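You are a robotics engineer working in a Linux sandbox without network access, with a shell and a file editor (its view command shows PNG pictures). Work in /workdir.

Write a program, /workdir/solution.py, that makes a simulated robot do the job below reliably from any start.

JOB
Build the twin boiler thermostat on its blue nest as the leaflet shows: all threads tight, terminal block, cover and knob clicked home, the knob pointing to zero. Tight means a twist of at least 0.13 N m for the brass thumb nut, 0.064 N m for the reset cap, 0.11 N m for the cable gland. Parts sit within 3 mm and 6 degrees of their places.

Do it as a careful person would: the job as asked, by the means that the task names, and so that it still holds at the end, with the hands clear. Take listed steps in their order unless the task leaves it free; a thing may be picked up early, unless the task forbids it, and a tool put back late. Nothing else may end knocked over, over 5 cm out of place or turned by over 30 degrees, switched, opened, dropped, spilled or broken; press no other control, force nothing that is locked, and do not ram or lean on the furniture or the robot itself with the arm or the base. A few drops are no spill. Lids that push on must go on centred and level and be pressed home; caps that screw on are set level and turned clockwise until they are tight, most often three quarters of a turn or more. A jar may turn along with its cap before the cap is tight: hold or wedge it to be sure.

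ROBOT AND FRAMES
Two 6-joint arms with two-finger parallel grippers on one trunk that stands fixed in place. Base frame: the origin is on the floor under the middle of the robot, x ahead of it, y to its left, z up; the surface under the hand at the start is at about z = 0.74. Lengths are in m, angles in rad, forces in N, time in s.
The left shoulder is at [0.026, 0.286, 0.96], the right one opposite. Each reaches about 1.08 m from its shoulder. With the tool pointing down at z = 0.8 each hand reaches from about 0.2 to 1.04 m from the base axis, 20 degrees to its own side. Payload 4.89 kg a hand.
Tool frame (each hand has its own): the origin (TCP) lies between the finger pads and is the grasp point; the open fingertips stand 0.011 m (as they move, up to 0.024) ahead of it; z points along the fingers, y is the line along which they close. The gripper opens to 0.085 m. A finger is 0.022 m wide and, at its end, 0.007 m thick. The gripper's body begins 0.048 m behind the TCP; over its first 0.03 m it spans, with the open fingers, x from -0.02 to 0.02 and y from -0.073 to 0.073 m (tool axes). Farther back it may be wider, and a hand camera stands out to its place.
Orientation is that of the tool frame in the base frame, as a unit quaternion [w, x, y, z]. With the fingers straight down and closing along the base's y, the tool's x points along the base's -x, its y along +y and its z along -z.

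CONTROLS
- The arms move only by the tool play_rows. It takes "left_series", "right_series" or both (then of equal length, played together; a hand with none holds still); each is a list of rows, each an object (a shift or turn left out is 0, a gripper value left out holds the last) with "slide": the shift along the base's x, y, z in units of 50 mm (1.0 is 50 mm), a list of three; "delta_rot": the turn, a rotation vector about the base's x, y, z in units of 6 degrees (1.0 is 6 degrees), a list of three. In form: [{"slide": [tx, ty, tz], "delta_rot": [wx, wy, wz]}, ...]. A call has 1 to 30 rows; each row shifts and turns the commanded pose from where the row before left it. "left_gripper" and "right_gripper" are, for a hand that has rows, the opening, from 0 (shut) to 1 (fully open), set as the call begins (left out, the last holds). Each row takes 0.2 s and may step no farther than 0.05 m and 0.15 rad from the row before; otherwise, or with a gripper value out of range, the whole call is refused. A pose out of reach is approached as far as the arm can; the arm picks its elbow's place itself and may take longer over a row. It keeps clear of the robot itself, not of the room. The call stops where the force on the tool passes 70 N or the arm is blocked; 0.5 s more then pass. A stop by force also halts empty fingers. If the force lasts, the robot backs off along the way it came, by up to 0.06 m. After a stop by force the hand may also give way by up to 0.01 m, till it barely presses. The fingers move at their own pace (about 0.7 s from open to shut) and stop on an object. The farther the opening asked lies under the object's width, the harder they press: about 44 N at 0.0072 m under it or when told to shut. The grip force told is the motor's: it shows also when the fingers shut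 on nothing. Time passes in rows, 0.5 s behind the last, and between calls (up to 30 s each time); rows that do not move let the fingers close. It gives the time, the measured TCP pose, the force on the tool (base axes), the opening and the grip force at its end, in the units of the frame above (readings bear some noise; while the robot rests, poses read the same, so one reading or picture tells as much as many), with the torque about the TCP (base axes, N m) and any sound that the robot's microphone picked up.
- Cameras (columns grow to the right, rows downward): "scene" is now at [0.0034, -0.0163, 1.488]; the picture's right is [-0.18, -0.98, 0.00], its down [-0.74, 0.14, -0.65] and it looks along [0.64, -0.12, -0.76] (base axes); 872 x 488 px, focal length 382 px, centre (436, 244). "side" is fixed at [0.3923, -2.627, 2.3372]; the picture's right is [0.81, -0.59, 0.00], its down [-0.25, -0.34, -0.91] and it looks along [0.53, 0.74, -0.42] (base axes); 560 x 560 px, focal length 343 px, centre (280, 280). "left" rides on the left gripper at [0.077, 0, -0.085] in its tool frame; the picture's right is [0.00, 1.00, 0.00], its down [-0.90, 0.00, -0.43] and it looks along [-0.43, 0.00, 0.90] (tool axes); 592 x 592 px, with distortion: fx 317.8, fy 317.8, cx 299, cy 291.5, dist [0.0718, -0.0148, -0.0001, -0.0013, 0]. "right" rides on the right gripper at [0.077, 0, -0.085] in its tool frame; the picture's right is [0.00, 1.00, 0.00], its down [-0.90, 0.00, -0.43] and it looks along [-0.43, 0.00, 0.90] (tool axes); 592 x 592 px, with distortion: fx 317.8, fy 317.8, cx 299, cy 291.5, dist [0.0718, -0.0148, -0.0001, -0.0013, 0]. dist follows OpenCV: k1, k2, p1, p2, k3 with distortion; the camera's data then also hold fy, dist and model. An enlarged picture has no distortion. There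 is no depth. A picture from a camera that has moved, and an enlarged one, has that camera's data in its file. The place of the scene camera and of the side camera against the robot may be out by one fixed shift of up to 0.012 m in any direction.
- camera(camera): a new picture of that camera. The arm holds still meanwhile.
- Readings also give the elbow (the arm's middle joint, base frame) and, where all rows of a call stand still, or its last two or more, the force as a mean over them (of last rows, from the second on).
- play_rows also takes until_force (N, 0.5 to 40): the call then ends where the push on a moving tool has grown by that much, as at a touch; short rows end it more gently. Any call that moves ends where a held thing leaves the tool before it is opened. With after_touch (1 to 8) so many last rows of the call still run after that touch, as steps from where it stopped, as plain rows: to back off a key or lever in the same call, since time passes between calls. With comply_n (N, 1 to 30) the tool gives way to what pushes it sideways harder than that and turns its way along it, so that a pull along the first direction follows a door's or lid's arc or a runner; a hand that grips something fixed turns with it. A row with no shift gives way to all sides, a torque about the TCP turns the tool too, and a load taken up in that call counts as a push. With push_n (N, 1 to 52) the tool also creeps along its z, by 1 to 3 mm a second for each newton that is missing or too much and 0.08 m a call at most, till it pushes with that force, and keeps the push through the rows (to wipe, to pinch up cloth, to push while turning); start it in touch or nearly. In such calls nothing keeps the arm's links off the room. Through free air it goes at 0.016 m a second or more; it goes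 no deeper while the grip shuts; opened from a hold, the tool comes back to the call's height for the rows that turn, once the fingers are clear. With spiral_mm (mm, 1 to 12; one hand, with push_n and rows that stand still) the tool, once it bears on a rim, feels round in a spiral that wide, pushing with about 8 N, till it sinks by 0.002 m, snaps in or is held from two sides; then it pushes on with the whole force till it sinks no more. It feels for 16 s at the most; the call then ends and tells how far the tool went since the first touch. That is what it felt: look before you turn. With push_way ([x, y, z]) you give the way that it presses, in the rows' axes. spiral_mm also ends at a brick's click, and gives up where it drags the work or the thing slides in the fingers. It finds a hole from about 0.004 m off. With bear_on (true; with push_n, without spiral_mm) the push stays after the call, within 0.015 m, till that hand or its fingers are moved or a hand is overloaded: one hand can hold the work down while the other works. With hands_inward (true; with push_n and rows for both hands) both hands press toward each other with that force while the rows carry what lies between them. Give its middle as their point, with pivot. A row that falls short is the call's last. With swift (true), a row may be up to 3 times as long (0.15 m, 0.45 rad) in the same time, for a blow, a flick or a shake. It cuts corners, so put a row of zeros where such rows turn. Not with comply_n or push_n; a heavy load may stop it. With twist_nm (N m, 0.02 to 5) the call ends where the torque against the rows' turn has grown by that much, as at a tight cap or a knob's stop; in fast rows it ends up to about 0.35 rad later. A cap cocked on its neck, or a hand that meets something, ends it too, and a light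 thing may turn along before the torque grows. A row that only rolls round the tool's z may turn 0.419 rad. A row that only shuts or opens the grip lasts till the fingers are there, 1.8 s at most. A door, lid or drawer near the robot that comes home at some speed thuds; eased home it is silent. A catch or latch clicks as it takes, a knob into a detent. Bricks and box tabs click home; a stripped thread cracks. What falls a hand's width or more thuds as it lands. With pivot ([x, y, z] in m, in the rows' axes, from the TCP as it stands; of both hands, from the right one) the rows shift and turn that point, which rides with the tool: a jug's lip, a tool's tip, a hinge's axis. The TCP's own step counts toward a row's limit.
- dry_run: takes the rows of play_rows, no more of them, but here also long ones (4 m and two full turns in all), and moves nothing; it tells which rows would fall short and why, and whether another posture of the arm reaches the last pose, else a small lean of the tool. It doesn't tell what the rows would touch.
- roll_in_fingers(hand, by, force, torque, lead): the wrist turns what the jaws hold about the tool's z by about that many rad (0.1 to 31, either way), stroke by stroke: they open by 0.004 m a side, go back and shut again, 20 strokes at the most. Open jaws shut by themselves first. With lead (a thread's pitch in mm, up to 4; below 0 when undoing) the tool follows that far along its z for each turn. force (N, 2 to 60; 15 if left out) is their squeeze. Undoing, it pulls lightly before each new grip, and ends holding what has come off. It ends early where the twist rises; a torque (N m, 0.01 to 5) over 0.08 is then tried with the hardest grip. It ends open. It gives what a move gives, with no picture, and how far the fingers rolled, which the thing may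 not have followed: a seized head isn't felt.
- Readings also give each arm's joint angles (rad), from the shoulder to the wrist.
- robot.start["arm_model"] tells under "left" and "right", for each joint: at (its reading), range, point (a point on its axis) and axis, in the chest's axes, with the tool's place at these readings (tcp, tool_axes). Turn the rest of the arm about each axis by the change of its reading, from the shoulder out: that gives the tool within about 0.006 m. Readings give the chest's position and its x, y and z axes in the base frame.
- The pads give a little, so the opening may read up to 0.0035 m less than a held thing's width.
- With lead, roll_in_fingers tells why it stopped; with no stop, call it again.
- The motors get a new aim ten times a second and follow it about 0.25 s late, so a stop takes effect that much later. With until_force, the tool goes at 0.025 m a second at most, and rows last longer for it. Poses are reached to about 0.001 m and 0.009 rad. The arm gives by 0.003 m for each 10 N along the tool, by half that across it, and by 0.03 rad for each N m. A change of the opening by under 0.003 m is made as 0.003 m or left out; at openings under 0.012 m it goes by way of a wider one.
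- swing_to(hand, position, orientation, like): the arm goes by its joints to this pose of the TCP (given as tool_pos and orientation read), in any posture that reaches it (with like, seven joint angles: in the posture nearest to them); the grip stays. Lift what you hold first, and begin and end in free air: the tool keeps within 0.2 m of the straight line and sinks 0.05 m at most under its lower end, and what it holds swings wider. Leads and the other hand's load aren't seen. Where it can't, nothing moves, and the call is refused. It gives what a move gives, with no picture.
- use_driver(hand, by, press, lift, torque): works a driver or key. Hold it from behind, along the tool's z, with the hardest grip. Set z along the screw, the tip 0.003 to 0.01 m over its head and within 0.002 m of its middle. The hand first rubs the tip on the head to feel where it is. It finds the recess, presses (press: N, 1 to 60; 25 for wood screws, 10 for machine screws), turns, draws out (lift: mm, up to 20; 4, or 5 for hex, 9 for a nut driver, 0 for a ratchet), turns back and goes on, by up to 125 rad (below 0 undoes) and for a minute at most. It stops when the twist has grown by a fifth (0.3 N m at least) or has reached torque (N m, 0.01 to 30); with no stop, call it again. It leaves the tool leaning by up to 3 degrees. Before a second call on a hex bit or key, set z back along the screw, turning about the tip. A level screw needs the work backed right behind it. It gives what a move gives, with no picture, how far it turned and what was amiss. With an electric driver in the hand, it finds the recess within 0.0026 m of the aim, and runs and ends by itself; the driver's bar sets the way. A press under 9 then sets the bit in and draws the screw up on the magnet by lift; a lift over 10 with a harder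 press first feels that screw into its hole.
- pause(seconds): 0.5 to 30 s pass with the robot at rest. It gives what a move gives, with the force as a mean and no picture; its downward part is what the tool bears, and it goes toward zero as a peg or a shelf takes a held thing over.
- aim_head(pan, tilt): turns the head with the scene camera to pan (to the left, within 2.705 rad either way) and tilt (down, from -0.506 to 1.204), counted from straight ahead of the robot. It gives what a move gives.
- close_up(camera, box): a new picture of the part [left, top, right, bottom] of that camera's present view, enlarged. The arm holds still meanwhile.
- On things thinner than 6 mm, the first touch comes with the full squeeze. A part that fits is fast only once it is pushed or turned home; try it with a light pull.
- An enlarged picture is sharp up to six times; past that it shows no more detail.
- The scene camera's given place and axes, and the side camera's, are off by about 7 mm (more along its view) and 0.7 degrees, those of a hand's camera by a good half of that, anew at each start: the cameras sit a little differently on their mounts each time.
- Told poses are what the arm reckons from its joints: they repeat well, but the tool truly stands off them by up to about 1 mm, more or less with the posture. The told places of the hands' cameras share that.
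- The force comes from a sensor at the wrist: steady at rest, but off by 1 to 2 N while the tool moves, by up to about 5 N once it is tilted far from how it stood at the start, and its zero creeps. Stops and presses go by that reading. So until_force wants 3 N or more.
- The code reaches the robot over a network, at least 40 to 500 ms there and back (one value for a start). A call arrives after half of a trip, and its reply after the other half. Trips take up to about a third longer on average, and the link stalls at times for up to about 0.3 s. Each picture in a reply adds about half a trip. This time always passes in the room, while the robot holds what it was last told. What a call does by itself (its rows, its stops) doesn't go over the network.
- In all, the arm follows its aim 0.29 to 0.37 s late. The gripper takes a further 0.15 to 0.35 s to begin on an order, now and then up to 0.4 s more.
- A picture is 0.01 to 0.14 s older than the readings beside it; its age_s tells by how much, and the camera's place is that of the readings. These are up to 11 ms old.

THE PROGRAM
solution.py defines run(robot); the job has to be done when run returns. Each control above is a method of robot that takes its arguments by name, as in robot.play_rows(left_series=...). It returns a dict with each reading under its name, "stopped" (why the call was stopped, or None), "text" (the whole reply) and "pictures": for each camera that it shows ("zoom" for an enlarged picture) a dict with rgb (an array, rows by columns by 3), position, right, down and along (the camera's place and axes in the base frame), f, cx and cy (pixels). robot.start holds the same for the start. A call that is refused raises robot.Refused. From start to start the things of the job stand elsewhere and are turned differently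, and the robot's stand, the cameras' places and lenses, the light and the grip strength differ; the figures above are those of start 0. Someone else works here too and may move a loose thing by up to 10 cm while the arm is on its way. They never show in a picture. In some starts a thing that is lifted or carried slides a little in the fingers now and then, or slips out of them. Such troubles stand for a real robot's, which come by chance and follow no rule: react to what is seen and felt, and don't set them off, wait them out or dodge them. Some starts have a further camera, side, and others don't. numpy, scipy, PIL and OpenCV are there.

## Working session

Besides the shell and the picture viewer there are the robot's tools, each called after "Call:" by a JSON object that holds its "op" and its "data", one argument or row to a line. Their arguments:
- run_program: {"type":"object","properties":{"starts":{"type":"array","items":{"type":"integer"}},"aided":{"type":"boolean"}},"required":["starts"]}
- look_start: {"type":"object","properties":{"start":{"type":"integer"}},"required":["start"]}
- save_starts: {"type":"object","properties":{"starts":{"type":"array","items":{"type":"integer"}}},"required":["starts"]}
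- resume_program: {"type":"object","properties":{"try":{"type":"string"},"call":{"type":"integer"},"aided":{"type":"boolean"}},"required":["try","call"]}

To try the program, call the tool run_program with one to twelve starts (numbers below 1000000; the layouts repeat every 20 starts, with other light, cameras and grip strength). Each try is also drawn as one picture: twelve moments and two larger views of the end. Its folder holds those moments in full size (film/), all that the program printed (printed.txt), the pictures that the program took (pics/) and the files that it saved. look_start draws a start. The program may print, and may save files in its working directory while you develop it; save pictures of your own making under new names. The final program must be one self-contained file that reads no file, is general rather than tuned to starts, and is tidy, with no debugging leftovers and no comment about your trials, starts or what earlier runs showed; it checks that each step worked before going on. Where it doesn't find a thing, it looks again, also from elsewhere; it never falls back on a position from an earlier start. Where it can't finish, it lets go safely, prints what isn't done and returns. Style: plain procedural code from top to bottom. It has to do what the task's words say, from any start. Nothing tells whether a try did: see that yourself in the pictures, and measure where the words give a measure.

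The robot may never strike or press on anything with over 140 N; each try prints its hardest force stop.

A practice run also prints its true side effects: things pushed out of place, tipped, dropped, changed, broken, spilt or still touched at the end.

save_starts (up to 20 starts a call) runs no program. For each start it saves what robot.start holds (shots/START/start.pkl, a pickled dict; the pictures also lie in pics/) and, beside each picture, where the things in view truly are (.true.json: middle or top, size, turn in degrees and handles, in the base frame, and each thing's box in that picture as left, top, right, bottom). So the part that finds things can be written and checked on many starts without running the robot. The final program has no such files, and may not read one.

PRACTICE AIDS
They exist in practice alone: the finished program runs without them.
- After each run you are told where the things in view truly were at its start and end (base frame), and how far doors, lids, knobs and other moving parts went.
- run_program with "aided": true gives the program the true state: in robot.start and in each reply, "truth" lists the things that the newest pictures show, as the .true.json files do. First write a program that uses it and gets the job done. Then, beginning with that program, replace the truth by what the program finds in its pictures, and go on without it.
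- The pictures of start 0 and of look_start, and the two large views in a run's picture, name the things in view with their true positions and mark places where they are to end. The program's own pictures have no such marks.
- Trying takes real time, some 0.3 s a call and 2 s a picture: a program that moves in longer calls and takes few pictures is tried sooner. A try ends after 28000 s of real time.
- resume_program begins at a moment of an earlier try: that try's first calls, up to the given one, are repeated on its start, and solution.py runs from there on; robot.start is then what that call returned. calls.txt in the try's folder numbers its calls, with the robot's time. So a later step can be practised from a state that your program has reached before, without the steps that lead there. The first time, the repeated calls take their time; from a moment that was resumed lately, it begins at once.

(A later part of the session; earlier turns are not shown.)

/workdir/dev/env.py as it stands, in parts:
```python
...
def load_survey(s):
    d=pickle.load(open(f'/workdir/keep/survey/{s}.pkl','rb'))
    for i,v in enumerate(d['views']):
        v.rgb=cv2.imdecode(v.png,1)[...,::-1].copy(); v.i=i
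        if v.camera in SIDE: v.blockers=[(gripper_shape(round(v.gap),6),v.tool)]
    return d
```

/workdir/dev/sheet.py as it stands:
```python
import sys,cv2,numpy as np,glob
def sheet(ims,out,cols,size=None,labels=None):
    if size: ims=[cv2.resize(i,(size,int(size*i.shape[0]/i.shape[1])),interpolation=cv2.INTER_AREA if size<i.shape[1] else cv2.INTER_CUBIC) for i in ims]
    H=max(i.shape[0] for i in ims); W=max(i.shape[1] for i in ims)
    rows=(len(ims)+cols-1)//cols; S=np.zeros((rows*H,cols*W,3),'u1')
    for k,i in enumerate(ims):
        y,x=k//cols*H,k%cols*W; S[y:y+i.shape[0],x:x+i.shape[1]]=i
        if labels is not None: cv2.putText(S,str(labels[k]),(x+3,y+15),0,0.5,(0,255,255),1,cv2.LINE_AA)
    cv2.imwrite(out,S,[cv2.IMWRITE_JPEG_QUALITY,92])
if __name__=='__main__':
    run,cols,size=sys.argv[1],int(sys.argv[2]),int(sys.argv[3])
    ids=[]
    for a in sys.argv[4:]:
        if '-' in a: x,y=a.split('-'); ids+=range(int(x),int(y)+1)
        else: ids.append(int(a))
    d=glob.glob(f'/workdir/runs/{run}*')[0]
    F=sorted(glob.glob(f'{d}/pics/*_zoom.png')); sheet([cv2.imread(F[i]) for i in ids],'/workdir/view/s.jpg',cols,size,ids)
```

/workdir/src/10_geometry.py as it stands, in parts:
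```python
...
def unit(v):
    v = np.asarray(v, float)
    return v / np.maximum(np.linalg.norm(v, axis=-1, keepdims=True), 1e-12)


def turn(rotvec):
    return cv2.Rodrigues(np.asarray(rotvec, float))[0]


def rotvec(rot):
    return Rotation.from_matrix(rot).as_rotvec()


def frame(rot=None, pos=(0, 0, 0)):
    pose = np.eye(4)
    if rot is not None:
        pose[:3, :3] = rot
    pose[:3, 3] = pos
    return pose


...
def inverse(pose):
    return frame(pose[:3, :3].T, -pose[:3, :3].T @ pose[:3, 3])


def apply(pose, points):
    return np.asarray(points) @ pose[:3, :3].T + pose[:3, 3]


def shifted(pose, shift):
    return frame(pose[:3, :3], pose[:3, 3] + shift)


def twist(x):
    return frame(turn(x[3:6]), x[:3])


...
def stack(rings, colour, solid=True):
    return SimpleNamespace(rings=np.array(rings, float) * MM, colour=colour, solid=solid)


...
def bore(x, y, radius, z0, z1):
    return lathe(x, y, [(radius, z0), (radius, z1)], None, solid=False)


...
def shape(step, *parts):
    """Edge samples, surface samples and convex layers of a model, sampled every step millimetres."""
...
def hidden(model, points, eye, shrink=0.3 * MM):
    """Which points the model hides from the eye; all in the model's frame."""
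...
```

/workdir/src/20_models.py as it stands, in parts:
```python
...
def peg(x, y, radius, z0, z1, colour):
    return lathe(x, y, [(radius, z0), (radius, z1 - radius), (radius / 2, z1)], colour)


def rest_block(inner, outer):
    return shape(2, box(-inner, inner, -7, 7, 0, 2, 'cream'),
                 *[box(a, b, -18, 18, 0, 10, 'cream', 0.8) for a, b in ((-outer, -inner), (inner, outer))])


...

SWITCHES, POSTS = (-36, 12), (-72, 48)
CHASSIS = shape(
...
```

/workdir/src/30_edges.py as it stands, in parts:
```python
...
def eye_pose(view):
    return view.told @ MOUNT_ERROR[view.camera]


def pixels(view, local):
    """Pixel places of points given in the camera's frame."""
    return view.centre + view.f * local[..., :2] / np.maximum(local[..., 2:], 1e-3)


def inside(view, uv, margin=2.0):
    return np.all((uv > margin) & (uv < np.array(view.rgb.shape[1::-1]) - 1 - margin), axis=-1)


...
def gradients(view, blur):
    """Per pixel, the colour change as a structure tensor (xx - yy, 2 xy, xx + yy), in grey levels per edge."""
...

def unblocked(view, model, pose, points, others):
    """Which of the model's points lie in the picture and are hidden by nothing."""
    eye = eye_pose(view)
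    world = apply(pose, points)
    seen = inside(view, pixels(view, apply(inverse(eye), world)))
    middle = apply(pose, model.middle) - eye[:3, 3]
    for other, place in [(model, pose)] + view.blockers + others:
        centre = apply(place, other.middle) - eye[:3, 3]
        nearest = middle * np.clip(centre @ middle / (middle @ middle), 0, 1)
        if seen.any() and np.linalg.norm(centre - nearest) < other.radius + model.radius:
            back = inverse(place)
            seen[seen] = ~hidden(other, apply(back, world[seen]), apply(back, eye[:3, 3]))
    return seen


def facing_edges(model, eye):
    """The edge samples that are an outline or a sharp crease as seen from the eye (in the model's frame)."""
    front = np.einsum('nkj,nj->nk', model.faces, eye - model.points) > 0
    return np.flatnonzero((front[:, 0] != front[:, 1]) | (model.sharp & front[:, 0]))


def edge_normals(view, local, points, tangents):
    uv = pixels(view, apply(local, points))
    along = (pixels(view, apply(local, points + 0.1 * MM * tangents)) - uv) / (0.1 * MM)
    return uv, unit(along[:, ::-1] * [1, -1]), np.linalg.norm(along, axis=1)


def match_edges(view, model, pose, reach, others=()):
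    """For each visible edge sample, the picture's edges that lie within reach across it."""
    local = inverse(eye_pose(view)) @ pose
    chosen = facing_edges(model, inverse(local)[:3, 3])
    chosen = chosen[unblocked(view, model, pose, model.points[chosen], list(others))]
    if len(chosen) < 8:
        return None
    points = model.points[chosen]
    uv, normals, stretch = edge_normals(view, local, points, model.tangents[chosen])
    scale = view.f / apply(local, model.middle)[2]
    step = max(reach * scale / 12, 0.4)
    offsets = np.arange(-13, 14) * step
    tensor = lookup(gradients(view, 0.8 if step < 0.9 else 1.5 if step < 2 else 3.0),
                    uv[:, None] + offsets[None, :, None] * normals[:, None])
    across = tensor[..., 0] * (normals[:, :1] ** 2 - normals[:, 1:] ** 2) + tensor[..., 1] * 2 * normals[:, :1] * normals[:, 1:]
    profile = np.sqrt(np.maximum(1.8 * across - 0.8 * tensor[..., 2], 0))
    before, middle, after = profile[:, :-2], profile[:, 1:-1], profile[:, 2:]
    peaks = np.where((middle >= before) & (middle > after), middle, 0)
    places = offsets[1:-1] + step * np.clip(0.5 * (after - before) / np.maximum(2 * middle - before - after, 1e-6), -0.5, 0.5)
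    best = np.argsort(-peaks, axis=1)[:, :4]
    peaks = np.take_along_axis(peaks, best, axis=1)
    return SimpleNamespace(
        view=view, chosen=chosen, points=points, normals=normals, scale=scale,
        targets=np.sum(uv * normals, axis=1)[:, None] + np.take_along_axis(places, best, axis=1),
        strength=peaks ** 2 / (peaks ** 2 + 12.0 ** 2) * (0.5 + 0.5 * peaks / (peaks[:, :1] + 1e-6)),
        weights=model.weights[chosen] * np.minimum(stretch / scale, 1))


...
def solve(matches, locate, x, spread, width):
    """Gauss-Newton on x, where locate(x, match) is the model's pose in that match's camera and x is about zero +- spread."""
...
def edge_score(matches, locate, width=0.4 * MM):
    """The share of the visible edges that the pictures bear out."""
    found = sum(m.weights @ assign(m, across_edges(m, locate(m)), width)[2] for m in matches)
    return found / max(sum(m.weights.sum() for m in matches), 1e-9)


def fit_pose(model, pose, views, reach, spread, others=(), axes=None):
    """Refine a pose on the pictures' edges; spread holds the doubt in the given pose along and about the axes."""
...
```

View /workdir/view/s.jpg

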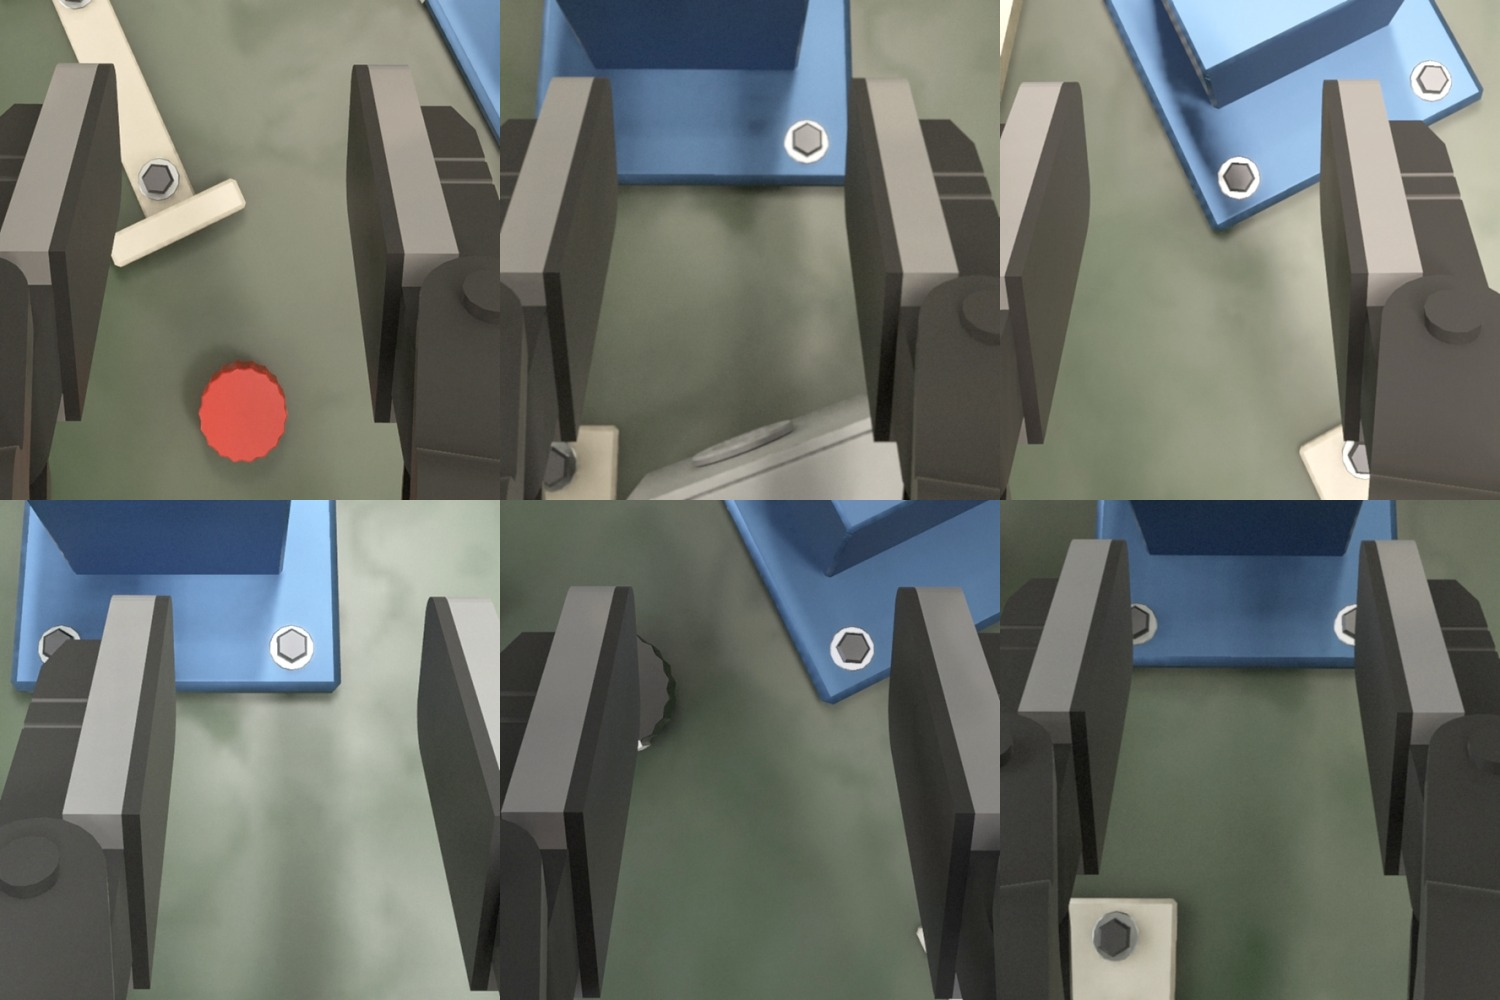

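```bash
cd /workdir; python3 - <<'E'
s=open('src/20_models.py').read()
a=s.index('def rest_block'); b=s.index('SWITCHES')
s=s[:a]+'''def bolts(z, *places):
    return [part for x, y in places for part in (rod(x, y, 5.4, z, z + 0.8, 'steel'), rod(x, y, 3.9, z + 0.8, z + 3.6, 'steel'))]


def rest_block(inner, outer):
    return shape(2, box(-inner, inner, -7, 7, 0, 2, 'cream'), *bolts(2, (8 - inner, 0), (inner - 8, 0)),
                 *[box(a, b, -18, 18, 0, 10, 'cream', 0.8) for a, b in ((-outer, -inner), (inner, outer))])


NEST = shape(2.5, box(-109, 109, -39.6, 39.6, 0, 7, 'blue', 0.8), box(-86, -62.3, -26, 26, 6, 71, 'blue', 0.8),
             box(38, 82, -26, 26, 6, 71, 'blue', 0.8), peg(-76, 17, 2.45, 71, 80, 'steel'), peg(50, -18, 2.45, 71, 80, 'steel'),
             *bolts(7, (-100, -28), (-100, 28), (100, -28), (100, 28)))
RACK = shape(2.5, box(-70, 70, -20, 20, 60, 71.7, 'cream'), bore(-35, 0, 4.85, 60, 71.7), bore(35, 0, 4.85, 60, 71.7),
             box(-70, -62, -20, 20, 0, 60, 'cream'), box(62, 70, -20, 20, 0, 60, 'cream'),
             box(-86, -70, -8, 8, 0, 2, 'steel'), box(70, 86, -8, 8, 0, 2, 'steel'), *bolts(2, (-79, 0), (79, 0)))
PIN_CUPS = shape(2, box(-18, 18, -50, 50, 0, 2, 'cream'), *[rod(0, y, 9, 2, 24.7, 'cream') for y in (-25, 25)],
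                 *[bore(0, y, 3, 10, 24.7) for y in (-25, 25)], *bolts(2, (0, -42), (0, 42)))
GLAND_RING = shape(1.5, box(-13, 13, -26, 26, 0, 2, 'cream'), rod(0, 0, 11, 2, 10, 'cream'), bore(0, 0, 6.35, 2, 10),
                   *bolts(2, (0, -18), (0, 18)))
SPRING_PEGS = shape(2, box(-50, 50, -14, 14, 0, 2, 'cream'), *[peg(x, 0, 2, 2, 8.2, 'steel') for x in (-25, 25)],
                    *bolts(2, (-42, 0), (42, 0)))
FIXTURES = {'nest': (NEST, at()), 'rack': (RACK, at(-236, 78.5)), 'pin cups': (PIN_CUPS, at(-385.5, -51)),
            'gland ring': (GLAND_RING, at(325, -124.5)), 'spring pegs': (SPRING_PEGS, at(215, -29.5)),
            'bridge rest': (rest_block(36, 44), at(9.75, -124.5)), 'chassis rest': (rest_block(55.5, 63.5), at(-240, -125))}

'''+s[b:]
open('src/20_models.py','w').write(s)
E
cat > src/50_find.py <<'E'


# ---------------------------------------------------------------- searching pictures for a model

DIRECTIONS = 8


def edge_maps(view, slack):
    """For each direction of edge, how clearly one runs within slack pixels; shrunk by half the slack."""
    if ('edges', slack) not in view.cache:
        tensor, size, maps = gradients(view, 0.8 if slack <= 2 else 1.5), 2 * slack - 1, []
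        for a in 2 * np.pi * np.arange(DIRECTIONS) / DIRECTIONS:
            power = np.maximum(tensor @ np.float32([1.8 * np.cos(a), 1.8 * np.sin(a), -0.8]), 0)
            clear = cv2.dilate(power / (power + 15 ** 2), np.ones((size, size)))[::slack // 2, ::slack // 2]
            maps.append(cv2.blur(clear, (3, 3)) - 0.5 * cv2.blur(clear, (15, 15)))
        view.cache['edges', slack] = np.array(maps, np.float16)
    return view.cache['edges', slack]


def colour_maps(view):
    if 'colours' not in view.cache:
        soft = np.log(cv2.blur(view.rgb, (2, 2))[::2, ::2].astype(np.float32) + 8)
        blue = np.clip((soft[..., 2] - soft[..., 0] - 0.3) * 4, 0, 1)
        view.cache['colours'] = np.array([blue if c == 'blue' else 0 * blue for c in COLOURS], np.float16)
    return view.cache['colours']

COLOURS = ('blue', 'red', 'green', 'brass', 'copper', 'cream', 'white', 'grey', 'steel', 'dark')


def thinned(indices, count):
    return indices[np.linspace(0, len(indices) - 1, min(count, len(indices))).astype(int)]


def read_maps(maps, layers, uv, shrink):
    uv = np.clip((uv / shrink + 0.5).astype(int), 0, np.array(maps.shape[:0:-1]) - 1)
    return maps[layers, uv[..., 1], uv[..., 0]].astype(np.float32)


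def scan(model, pose, views, shifts, slack, others=()):
    """How well the model's edges and colours agree with the pictures when it is shifted by each of these."""
    sums, counts = np.zeros((2, len(shifts))), np.zeros((2, len(shifts)))
    for view in views:
        local = inverse(eye_pose(view)) @ pose
        eye, moved = inverse(local)[:3, 3], (shifts @ eye_pose(view)[:3, :3]).astype(np.float32)[:, None]
        edges = facing_edges(model, eye)
        edges = edges[thinned(np.searchsorted(np.cumsum(model.weights[edges]), np.arange(model.weights[edges].sum())), 160)]
        skin = thinned(np.flatnonzero(dot(model.normals, unit(eye - model.skin)) > 0.3), 70)
        points = np.concatenate([model.points[edges], model.skin[skin]])
        seen = ~screened(view, model, pose, points, others)
        edges, skin = edges[seen[:len(edges)]], skin[seen[len(edges):]]
        normals = edge_normals(view, local, model.points[edges], model.tangents[edges])[1]
        bins = np.round(np.arctan2(normals[:, 1], normals[:, 0]) / np.pi * DIRECTIONS).astype(int) % DIRECTIONS
        uv = pixels(view, apply(local, points[seen]).astype(np.float32) + moved)
        valid, n = inside(view, uv), len(edges)
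        width = 2 ** int(np.clip(np.round(np.log2(slack * view.f / max(local[2, 3], 0.02))), 1, 4))
        sums[0] += dot(read_maps(edge_maps(view, width), bins, uv[:, :n], width // 2), valid[:, :n])
        sums[1] += dot(read_maps(colour_maps(view), [COLOURS.index(c) for c in model.colours[skin]], uv[:, n:], 2), valid[:, n:])
        counts += valid[:, :n].sum(axis=1), valid[:, n:].sum(axis=1)
    return np.sum(sums / (counts + [[15], [6]]), axis=0)


def square_of_shifts(radius, step):
    steps = np.arange(-round(radius / step), round(radius / step) + 1) * step
    return np.array([(x, y, 0.0) for x in steps for y in steps])


def best_shift(model, poses, views, radius, step):
    """The best of these poses shifted over the table, with its score."""
    shifts = square_of_shifts(radius, step)
    scores = np.array([scan(model, pose, views, shifts, 0.7 * step) for pose in poses])
    i, j = np.unravel_index(scores.argmax(), scores.shape)
    return shifted(poses[i], shifts[j]), scores[i, j]


def share_in_view(view, model, pose):
    local = apply(inverse(eye_pose(view)) @ pose, model.cloud[::len(model.cloud) // 40 + 1])
    return np.mean(inside(view, pixels(view, local)))
E
python3 - <<'E'
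s=open('/workdir/src/30_edges.py').read()
a=s.index('def unblocked'); b=s.index('def facing_edges')
s=s[:a]+'''def screened(view, model, pose, points, others):
    """Which of the model's points are hidden by itself, by the gripper or by the other things."""
    eye, world, result = eye_pose(view)[:3, 3], apply(pose, points), np.zeros(len(points), bool)
    middle = apply(pose, model.middle) - eye
    for other, place in [(model, pose), *view.blockers, *others]:
        centre = place[:3, :3] @ other.middle + place[:3, 3] - eye
        apart = centre - middle * min(max(centre @ middle / (middle @ middle), 0), 1)
        if apart @ apart < (other.radius + model.radius) ** 2 and not result.all():
            back = inverse(place)
            result[~result] = hidden(other, apply(back, world[~result]), apply(back, eye))
    return result


def unblocked(view, model, pose, points, others):
    """Which of the model's points lie in the picture and are hidden by nothing."""
    seen = inside(view, pixels(view, apply(inverse(eye_pose(view)) @ pose, points)))
    seen[seen] = ~screened(view, model, pose, points[seen], others)
    return seen


'''+s[b:]
s=s.replace("points[chosen], list(others))]","points[chosen], others)]")
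open('/workdir/src/30_edges.py','w').write(s)
E
cat > src/55_bench.py <<'E'


# ---------------------------------------------------------------- the bench and the cameras' true places


def find_nest(view):
    """The nest's pose from a picture of the whole bench, or None."""
    x, y = np.meshgrid(np.arange(0.2, 1.2, 0.004), np.arange(-0.9, 0.9, 0.004))
    places = np.stack([x, y, np.full_like(x, cell.table + 0.02)], axis=-1)
    uv = pixels(view, apply(inverse(eye_pose(view)), places))
    blue = read_maps(colour_maps(view), COLOURS.index('blue'), uv, 2) * inside(view, uv)
    density = cv2.GaussianBlur(blue, (0, 0), 8) - cv2.GaussianBlur(blue, (0, 0), 24)
    for _ in range(3):
        seed = places.reshape(-1, 3)[density.argmax()] - 0.02 * UP
        density[np.linalg.norm(places - seed, axis=-1) < 0.15] = -1
        poses = [frame(turn(UP * yaw), seed) for yaw in np.radians(np.arange(-170, -10, 4))]
        pose = best_shift(NEST, poses, [view], 0.05, 0.005)[0]
        pose, score = fit_pose(NEST, pose, [view], 8 * MM, [0.01, 0.01, 0.0001, 0.001, 0.001, 0.05])
        if score > 0.35:
            return pose
    return None


def set_nest(pose):
    cell.nest = pose
    cell.fixtures = {name: (model, pose @ place) for name, (model, place) in FIXTURES.items()}


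def calibrate(hand, views, extra=()):
    """Find where the hand's camera sits on its mount, from its pictures of the fixtures. Gives the nest's pose."""
    spread = np.array([0.006] * 3 + [0.008] * 3 + [0.02, 0.02, 0.0005, 0.0005, 0.0005, 0.03])

    def locate(x, match):
        return inverse(match.view.told @ twist(x[:6])) @ cell.nest @ twist(x[6:]) @ match.place

    def matched(view, model, place, pose, reach):
        match = match_edges(view, model, pose, reach)
        if match:
            match.place = place
        return match

    matches, x = [], np.zeros(12)
    for view in views:
        if share_in_view(view, NEST, cell.nest) > 0.6:
            pose = best_shift(NEST, [cell.nest], [view], 0.03, 0.003)[0]
            pose, score = fit_pose(NEST, pose, [view], 5 * MM, [0.01] * 3 + [0.02] * 3)
            if score > 0.3:
                matches.append(matched(view, NEST, at(), pose, 0.7 * MM))
    for width in (20, 8, 3, 1.5):
        x = solve(matches, locate, x, spread, width * MM)
    for reach in (4, 2, 1, 0.7):
        MOUNT_ERROR[hand], nest = twist(x[:6]), cell.nest @ twist(x[6:])
        matches = [matched(view, model, place, nest @ place, reach * MM) for view in views for model, place in FIXTURES.values()
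                   if share_in_view(view, model, nest @ place) > 0.3]
        matches = [match for match in matches if match]
        x = solve(matches, locate, x, spread, reach * MM / 2.2)
    MOUNT_ERROR[hand] = twist(x[:6])
    return cell.nest @ twist(x[6:]), edge_score(matches, lambda match: locate(x, match))
E
export OMP_NUM_THREADS=1 OPENBLAS_NUM_THREADS=1; cat > /tmp/a.py <<'E'
exec(open('/workdir/dev/env.py').read())
out={}
for s in [int(a) for a in sys.argv[1:]]:
    t=time.time(); d=load_survey(s); set_nest(d['nest']); r={}
    for h in SIDE:
        MOUNT_ERROR[h]=np.eye(4)
        N,sc=calibrate(h,[v for v in d['views'] if v.camera==h and v.tag!='fingers']); r[h]=(MOUNT_ERROR[h],N)
        print(s,h,(np.r_[MOUNT_ERROR[h][:3,3],rotvec(MOUNT_ERROR[h][:3,:3])]*1000).round(1),(N[:3,3]*1000).round(1),np.degrees(np.arctan2(N[1,0],N[0,0])).round(2),round(sc,2),round(time.time()-t))
    pickle.dump(r,open(f'keep/survey/cal{s}.pkl','wb'))
E
(python3 /tmp/a.py 0 1 2 3 4 5 > /tmp/o1 &  python3 /tmp/a.py 6 7 8 9 12 16 > /tmp/o2; wait); cat /tmp/o1 /tmp/o2
```

```text
0 left [ 2.3  3.4 -0.6  1.8 -1.5 -4.4] [ 671.7 -100.3  740. ] -90.15 0.49 5
0 right [ 3.   0.2 -1.1 -2.7 -1.1  1.7] [670.2 -98.7 739.7] -90.03 0.47 8
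1 left [ 2.6 -1.8  8.   6.6 -2.9  8.7] [620.8 -51.1 740.5] -90.09 0.47 3
1 right [ 1.6 -1.1 -2.9  2.3  6.4 -5.3] [620.2 -49.8 739.9] -90.11 0.52 7
2 left [ 1.5  0.7  5.8  2.4  3.6 -4.3] [670.4 -48.9 740.2] -90.16 0.4 3
2 right [ 2.2  0.4 -0.5 -2.   0.4  5.4] [669.  -49.8 739.7] -90.06 0.53 7
3 left [ 5.4  1.1 -1.3  1.4  3.2  8.2] [621.8 -49.9 740.1] -90.17 0.44 3
3 right [-5.9 -1.5  5.  -9.4 -2.5 -3.6] [619.8 -49.9 740.2] -90.08 0.52 6
4 left [ 0.1 -0.7  0.7  3.1  2.5 -1.9] [720.8 -49.3 740.3] -90.2 0.46 3
4 right [ 2.4  0.6 -1.2  0.1  2.1  5.1] [719.  -50.3 740.2] -90.05 0.53 7
5 left [-0.  -4.2  7.7 -2.5  3.6 -0.6] [619.8  48.6 740.3] -90.15 0.41 3
5 right [-0.   1.2 -5.4 -6.8 -4.9  1.4] [620.6  50.1 740. ] -90.12 0.45 7
6 left [-0.4 -1.   1.6 -1.8  1.5  3.9] [619.4  49.8 740. ] -90.15 0.45 5
6 right [ 2.2 -0.4  3.7 -3.3 -6.7 -7.2] [620.1  48.9 739.9] -90.11 0.51 9
7 left [-1.3  0.9 11.3 -2.5 -4.7 -1.1] [621.5 -50.2 740.3] -90.16 0.38 3
7 right [ 0.8  4.3 -7.9 -7.1 -0.1 -1.9] [620.1 -50.1 740.1] -90.12 0.45 7
8 left [-2.5  1.6  8.2 -1.2 -4.4 -4.9] [619.   49.8 740.3] -90.21 0.44 3
8 right [ 4.5 -0.2  1.7  3.6  9.4 -0.8] [620.5  49.2 740.2] -90.04 0.52 7
9 left [ 3.1  2.1  8.5  0.6  2.4 -4.6] [720.9 -99.1 740.5] -90.18 0.46 3
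9 right [ 1.2 -2.2  1.4 -5.9  0.2 -5.9] [718.6 -99.9 741.4] -90.08 0.51 6
12 left [ 0.3 -3.7  1.1 -2.8 -5.9  7.1] [ 615.5 -472.1  740. ] -135.66 0.39 1
12 right [-1.7  2.9  4.1 -2.2 -0.8  5.8] [ 615.3 -474.4  739.9] -135.11 0.46 5
16 left [-2.1 -3.2  7.3  0.2  0.6  8.8] [ 770.1 -100.4  740.1] -90.23 0.46 3
16 right [-2.2  1.3  3.  -3.4 -0.4  6.4] [ 769.2 -101.   740. ] -90.19 0.44 6
```

```bash
cd /workdir; ls; ls src dev keep keep/survey; wc -l src/*.py dev/*.py
```

```text
dev
keep
pics
runs
shots
solution.py
src
start0
view
dev:
__pycache__
ba.py
data.py
env.py
lib0.py
m1.py
m2.py
m3.py
m4.py
m5.py
ortho.py
pfit.py
sheet.py
topview.py

keep:
004_start0
005_start0
S.pkl
cal004.pkl
cal_model.pkl
fit1.pkl
fit2.pkl
nest.pkl
nests.pkl
survey

keep/survey:
0.pkl
1.pkl
12.pkl
16.pkl
2.pkl
3.pkl
4.pkl
5.pkl
6.pkl
7.pkl
8.pkl
9.pkl
cal0.pkl
cal1.pkl
cal12.pkl
cal16.pkl
cal2.pkl
cal3.pkl
cal4.pkl
cal5.pkl
cal6.pkl
cal7.pkl
cal8.pkl
cal9.pkl

src:
10_geometry.py
20_models.py
30_edges.py
40_arm.py
50_find.py
55_bench.py
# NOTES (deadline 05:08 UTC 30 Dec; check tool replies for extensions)
Leaflet steps: 1 nest, 2 chassis, 3 2x bulb sensor, 4 2x deck, 5 2x push pin, 6 2x blade, 7 2x spring, 8 terminal block, 9 bridge,
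10 2x thumb nut, 11 cover, 12 gland+reset cap+bezel, 13 knob.
Cream holders (bolted, empty, fixed relative to nest): sensor rack, chassis rest, bridge rest, pin holder, spring holder, gland holder.
Parts scattered; cover on its side, sensors lie (tilt 77), gland lies; chassis/bridge often tilted on things; parts may be under rack / between towers. Layout 12: bench turned ~40 deg.
shots/N: start pickles+truth (truth list capped at 16 things in view; 1 mm / 1 deg rounding). dev/topview.py -> view/top*.jpg
Machine: 2 cores, 3 GB, no compiler, no torch.
## Leaflet orientation (seen from robot, nest label at front): narrow tower left(+y), wide tower right. Chassis terminal end over wide tower, deck pins at back row.
Decks: brass contacts to front, green post at right (both). Terminal: side holes face right/outward. Bridge: brass spindle left, red pin right.
Cover: label front, bezel boss left, reset middle, gland right. Knob pointer -> left (to the '0').
Program runs on this machine (cwd runs/NNN_startS), may import /workdir/dev while developing. close_up ~1 s real. dev/sheet.py RUN cols size ids -> view/s.jpg
  215 src/10_geometry.py
   72 src/20_models.py
  151 src/30_edges.py
  279 src/40_arm.py
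   77 src/50_find.py
   58 src/55_bench.py
   37 dev/ba.py
   10 dev/data.py
   28 dev/env.py
   82 dev/lib0.py
   18 dev/m1.py
   21 dev/m2.py
   79 dev/m3.py
    8 dev/m4.py
   19 dev/m5.py
   25 dev/ortho.py
   79 dev/pfit.py
   17 dev/sheet.py
   18 dev/topview.py
 1293 total
```

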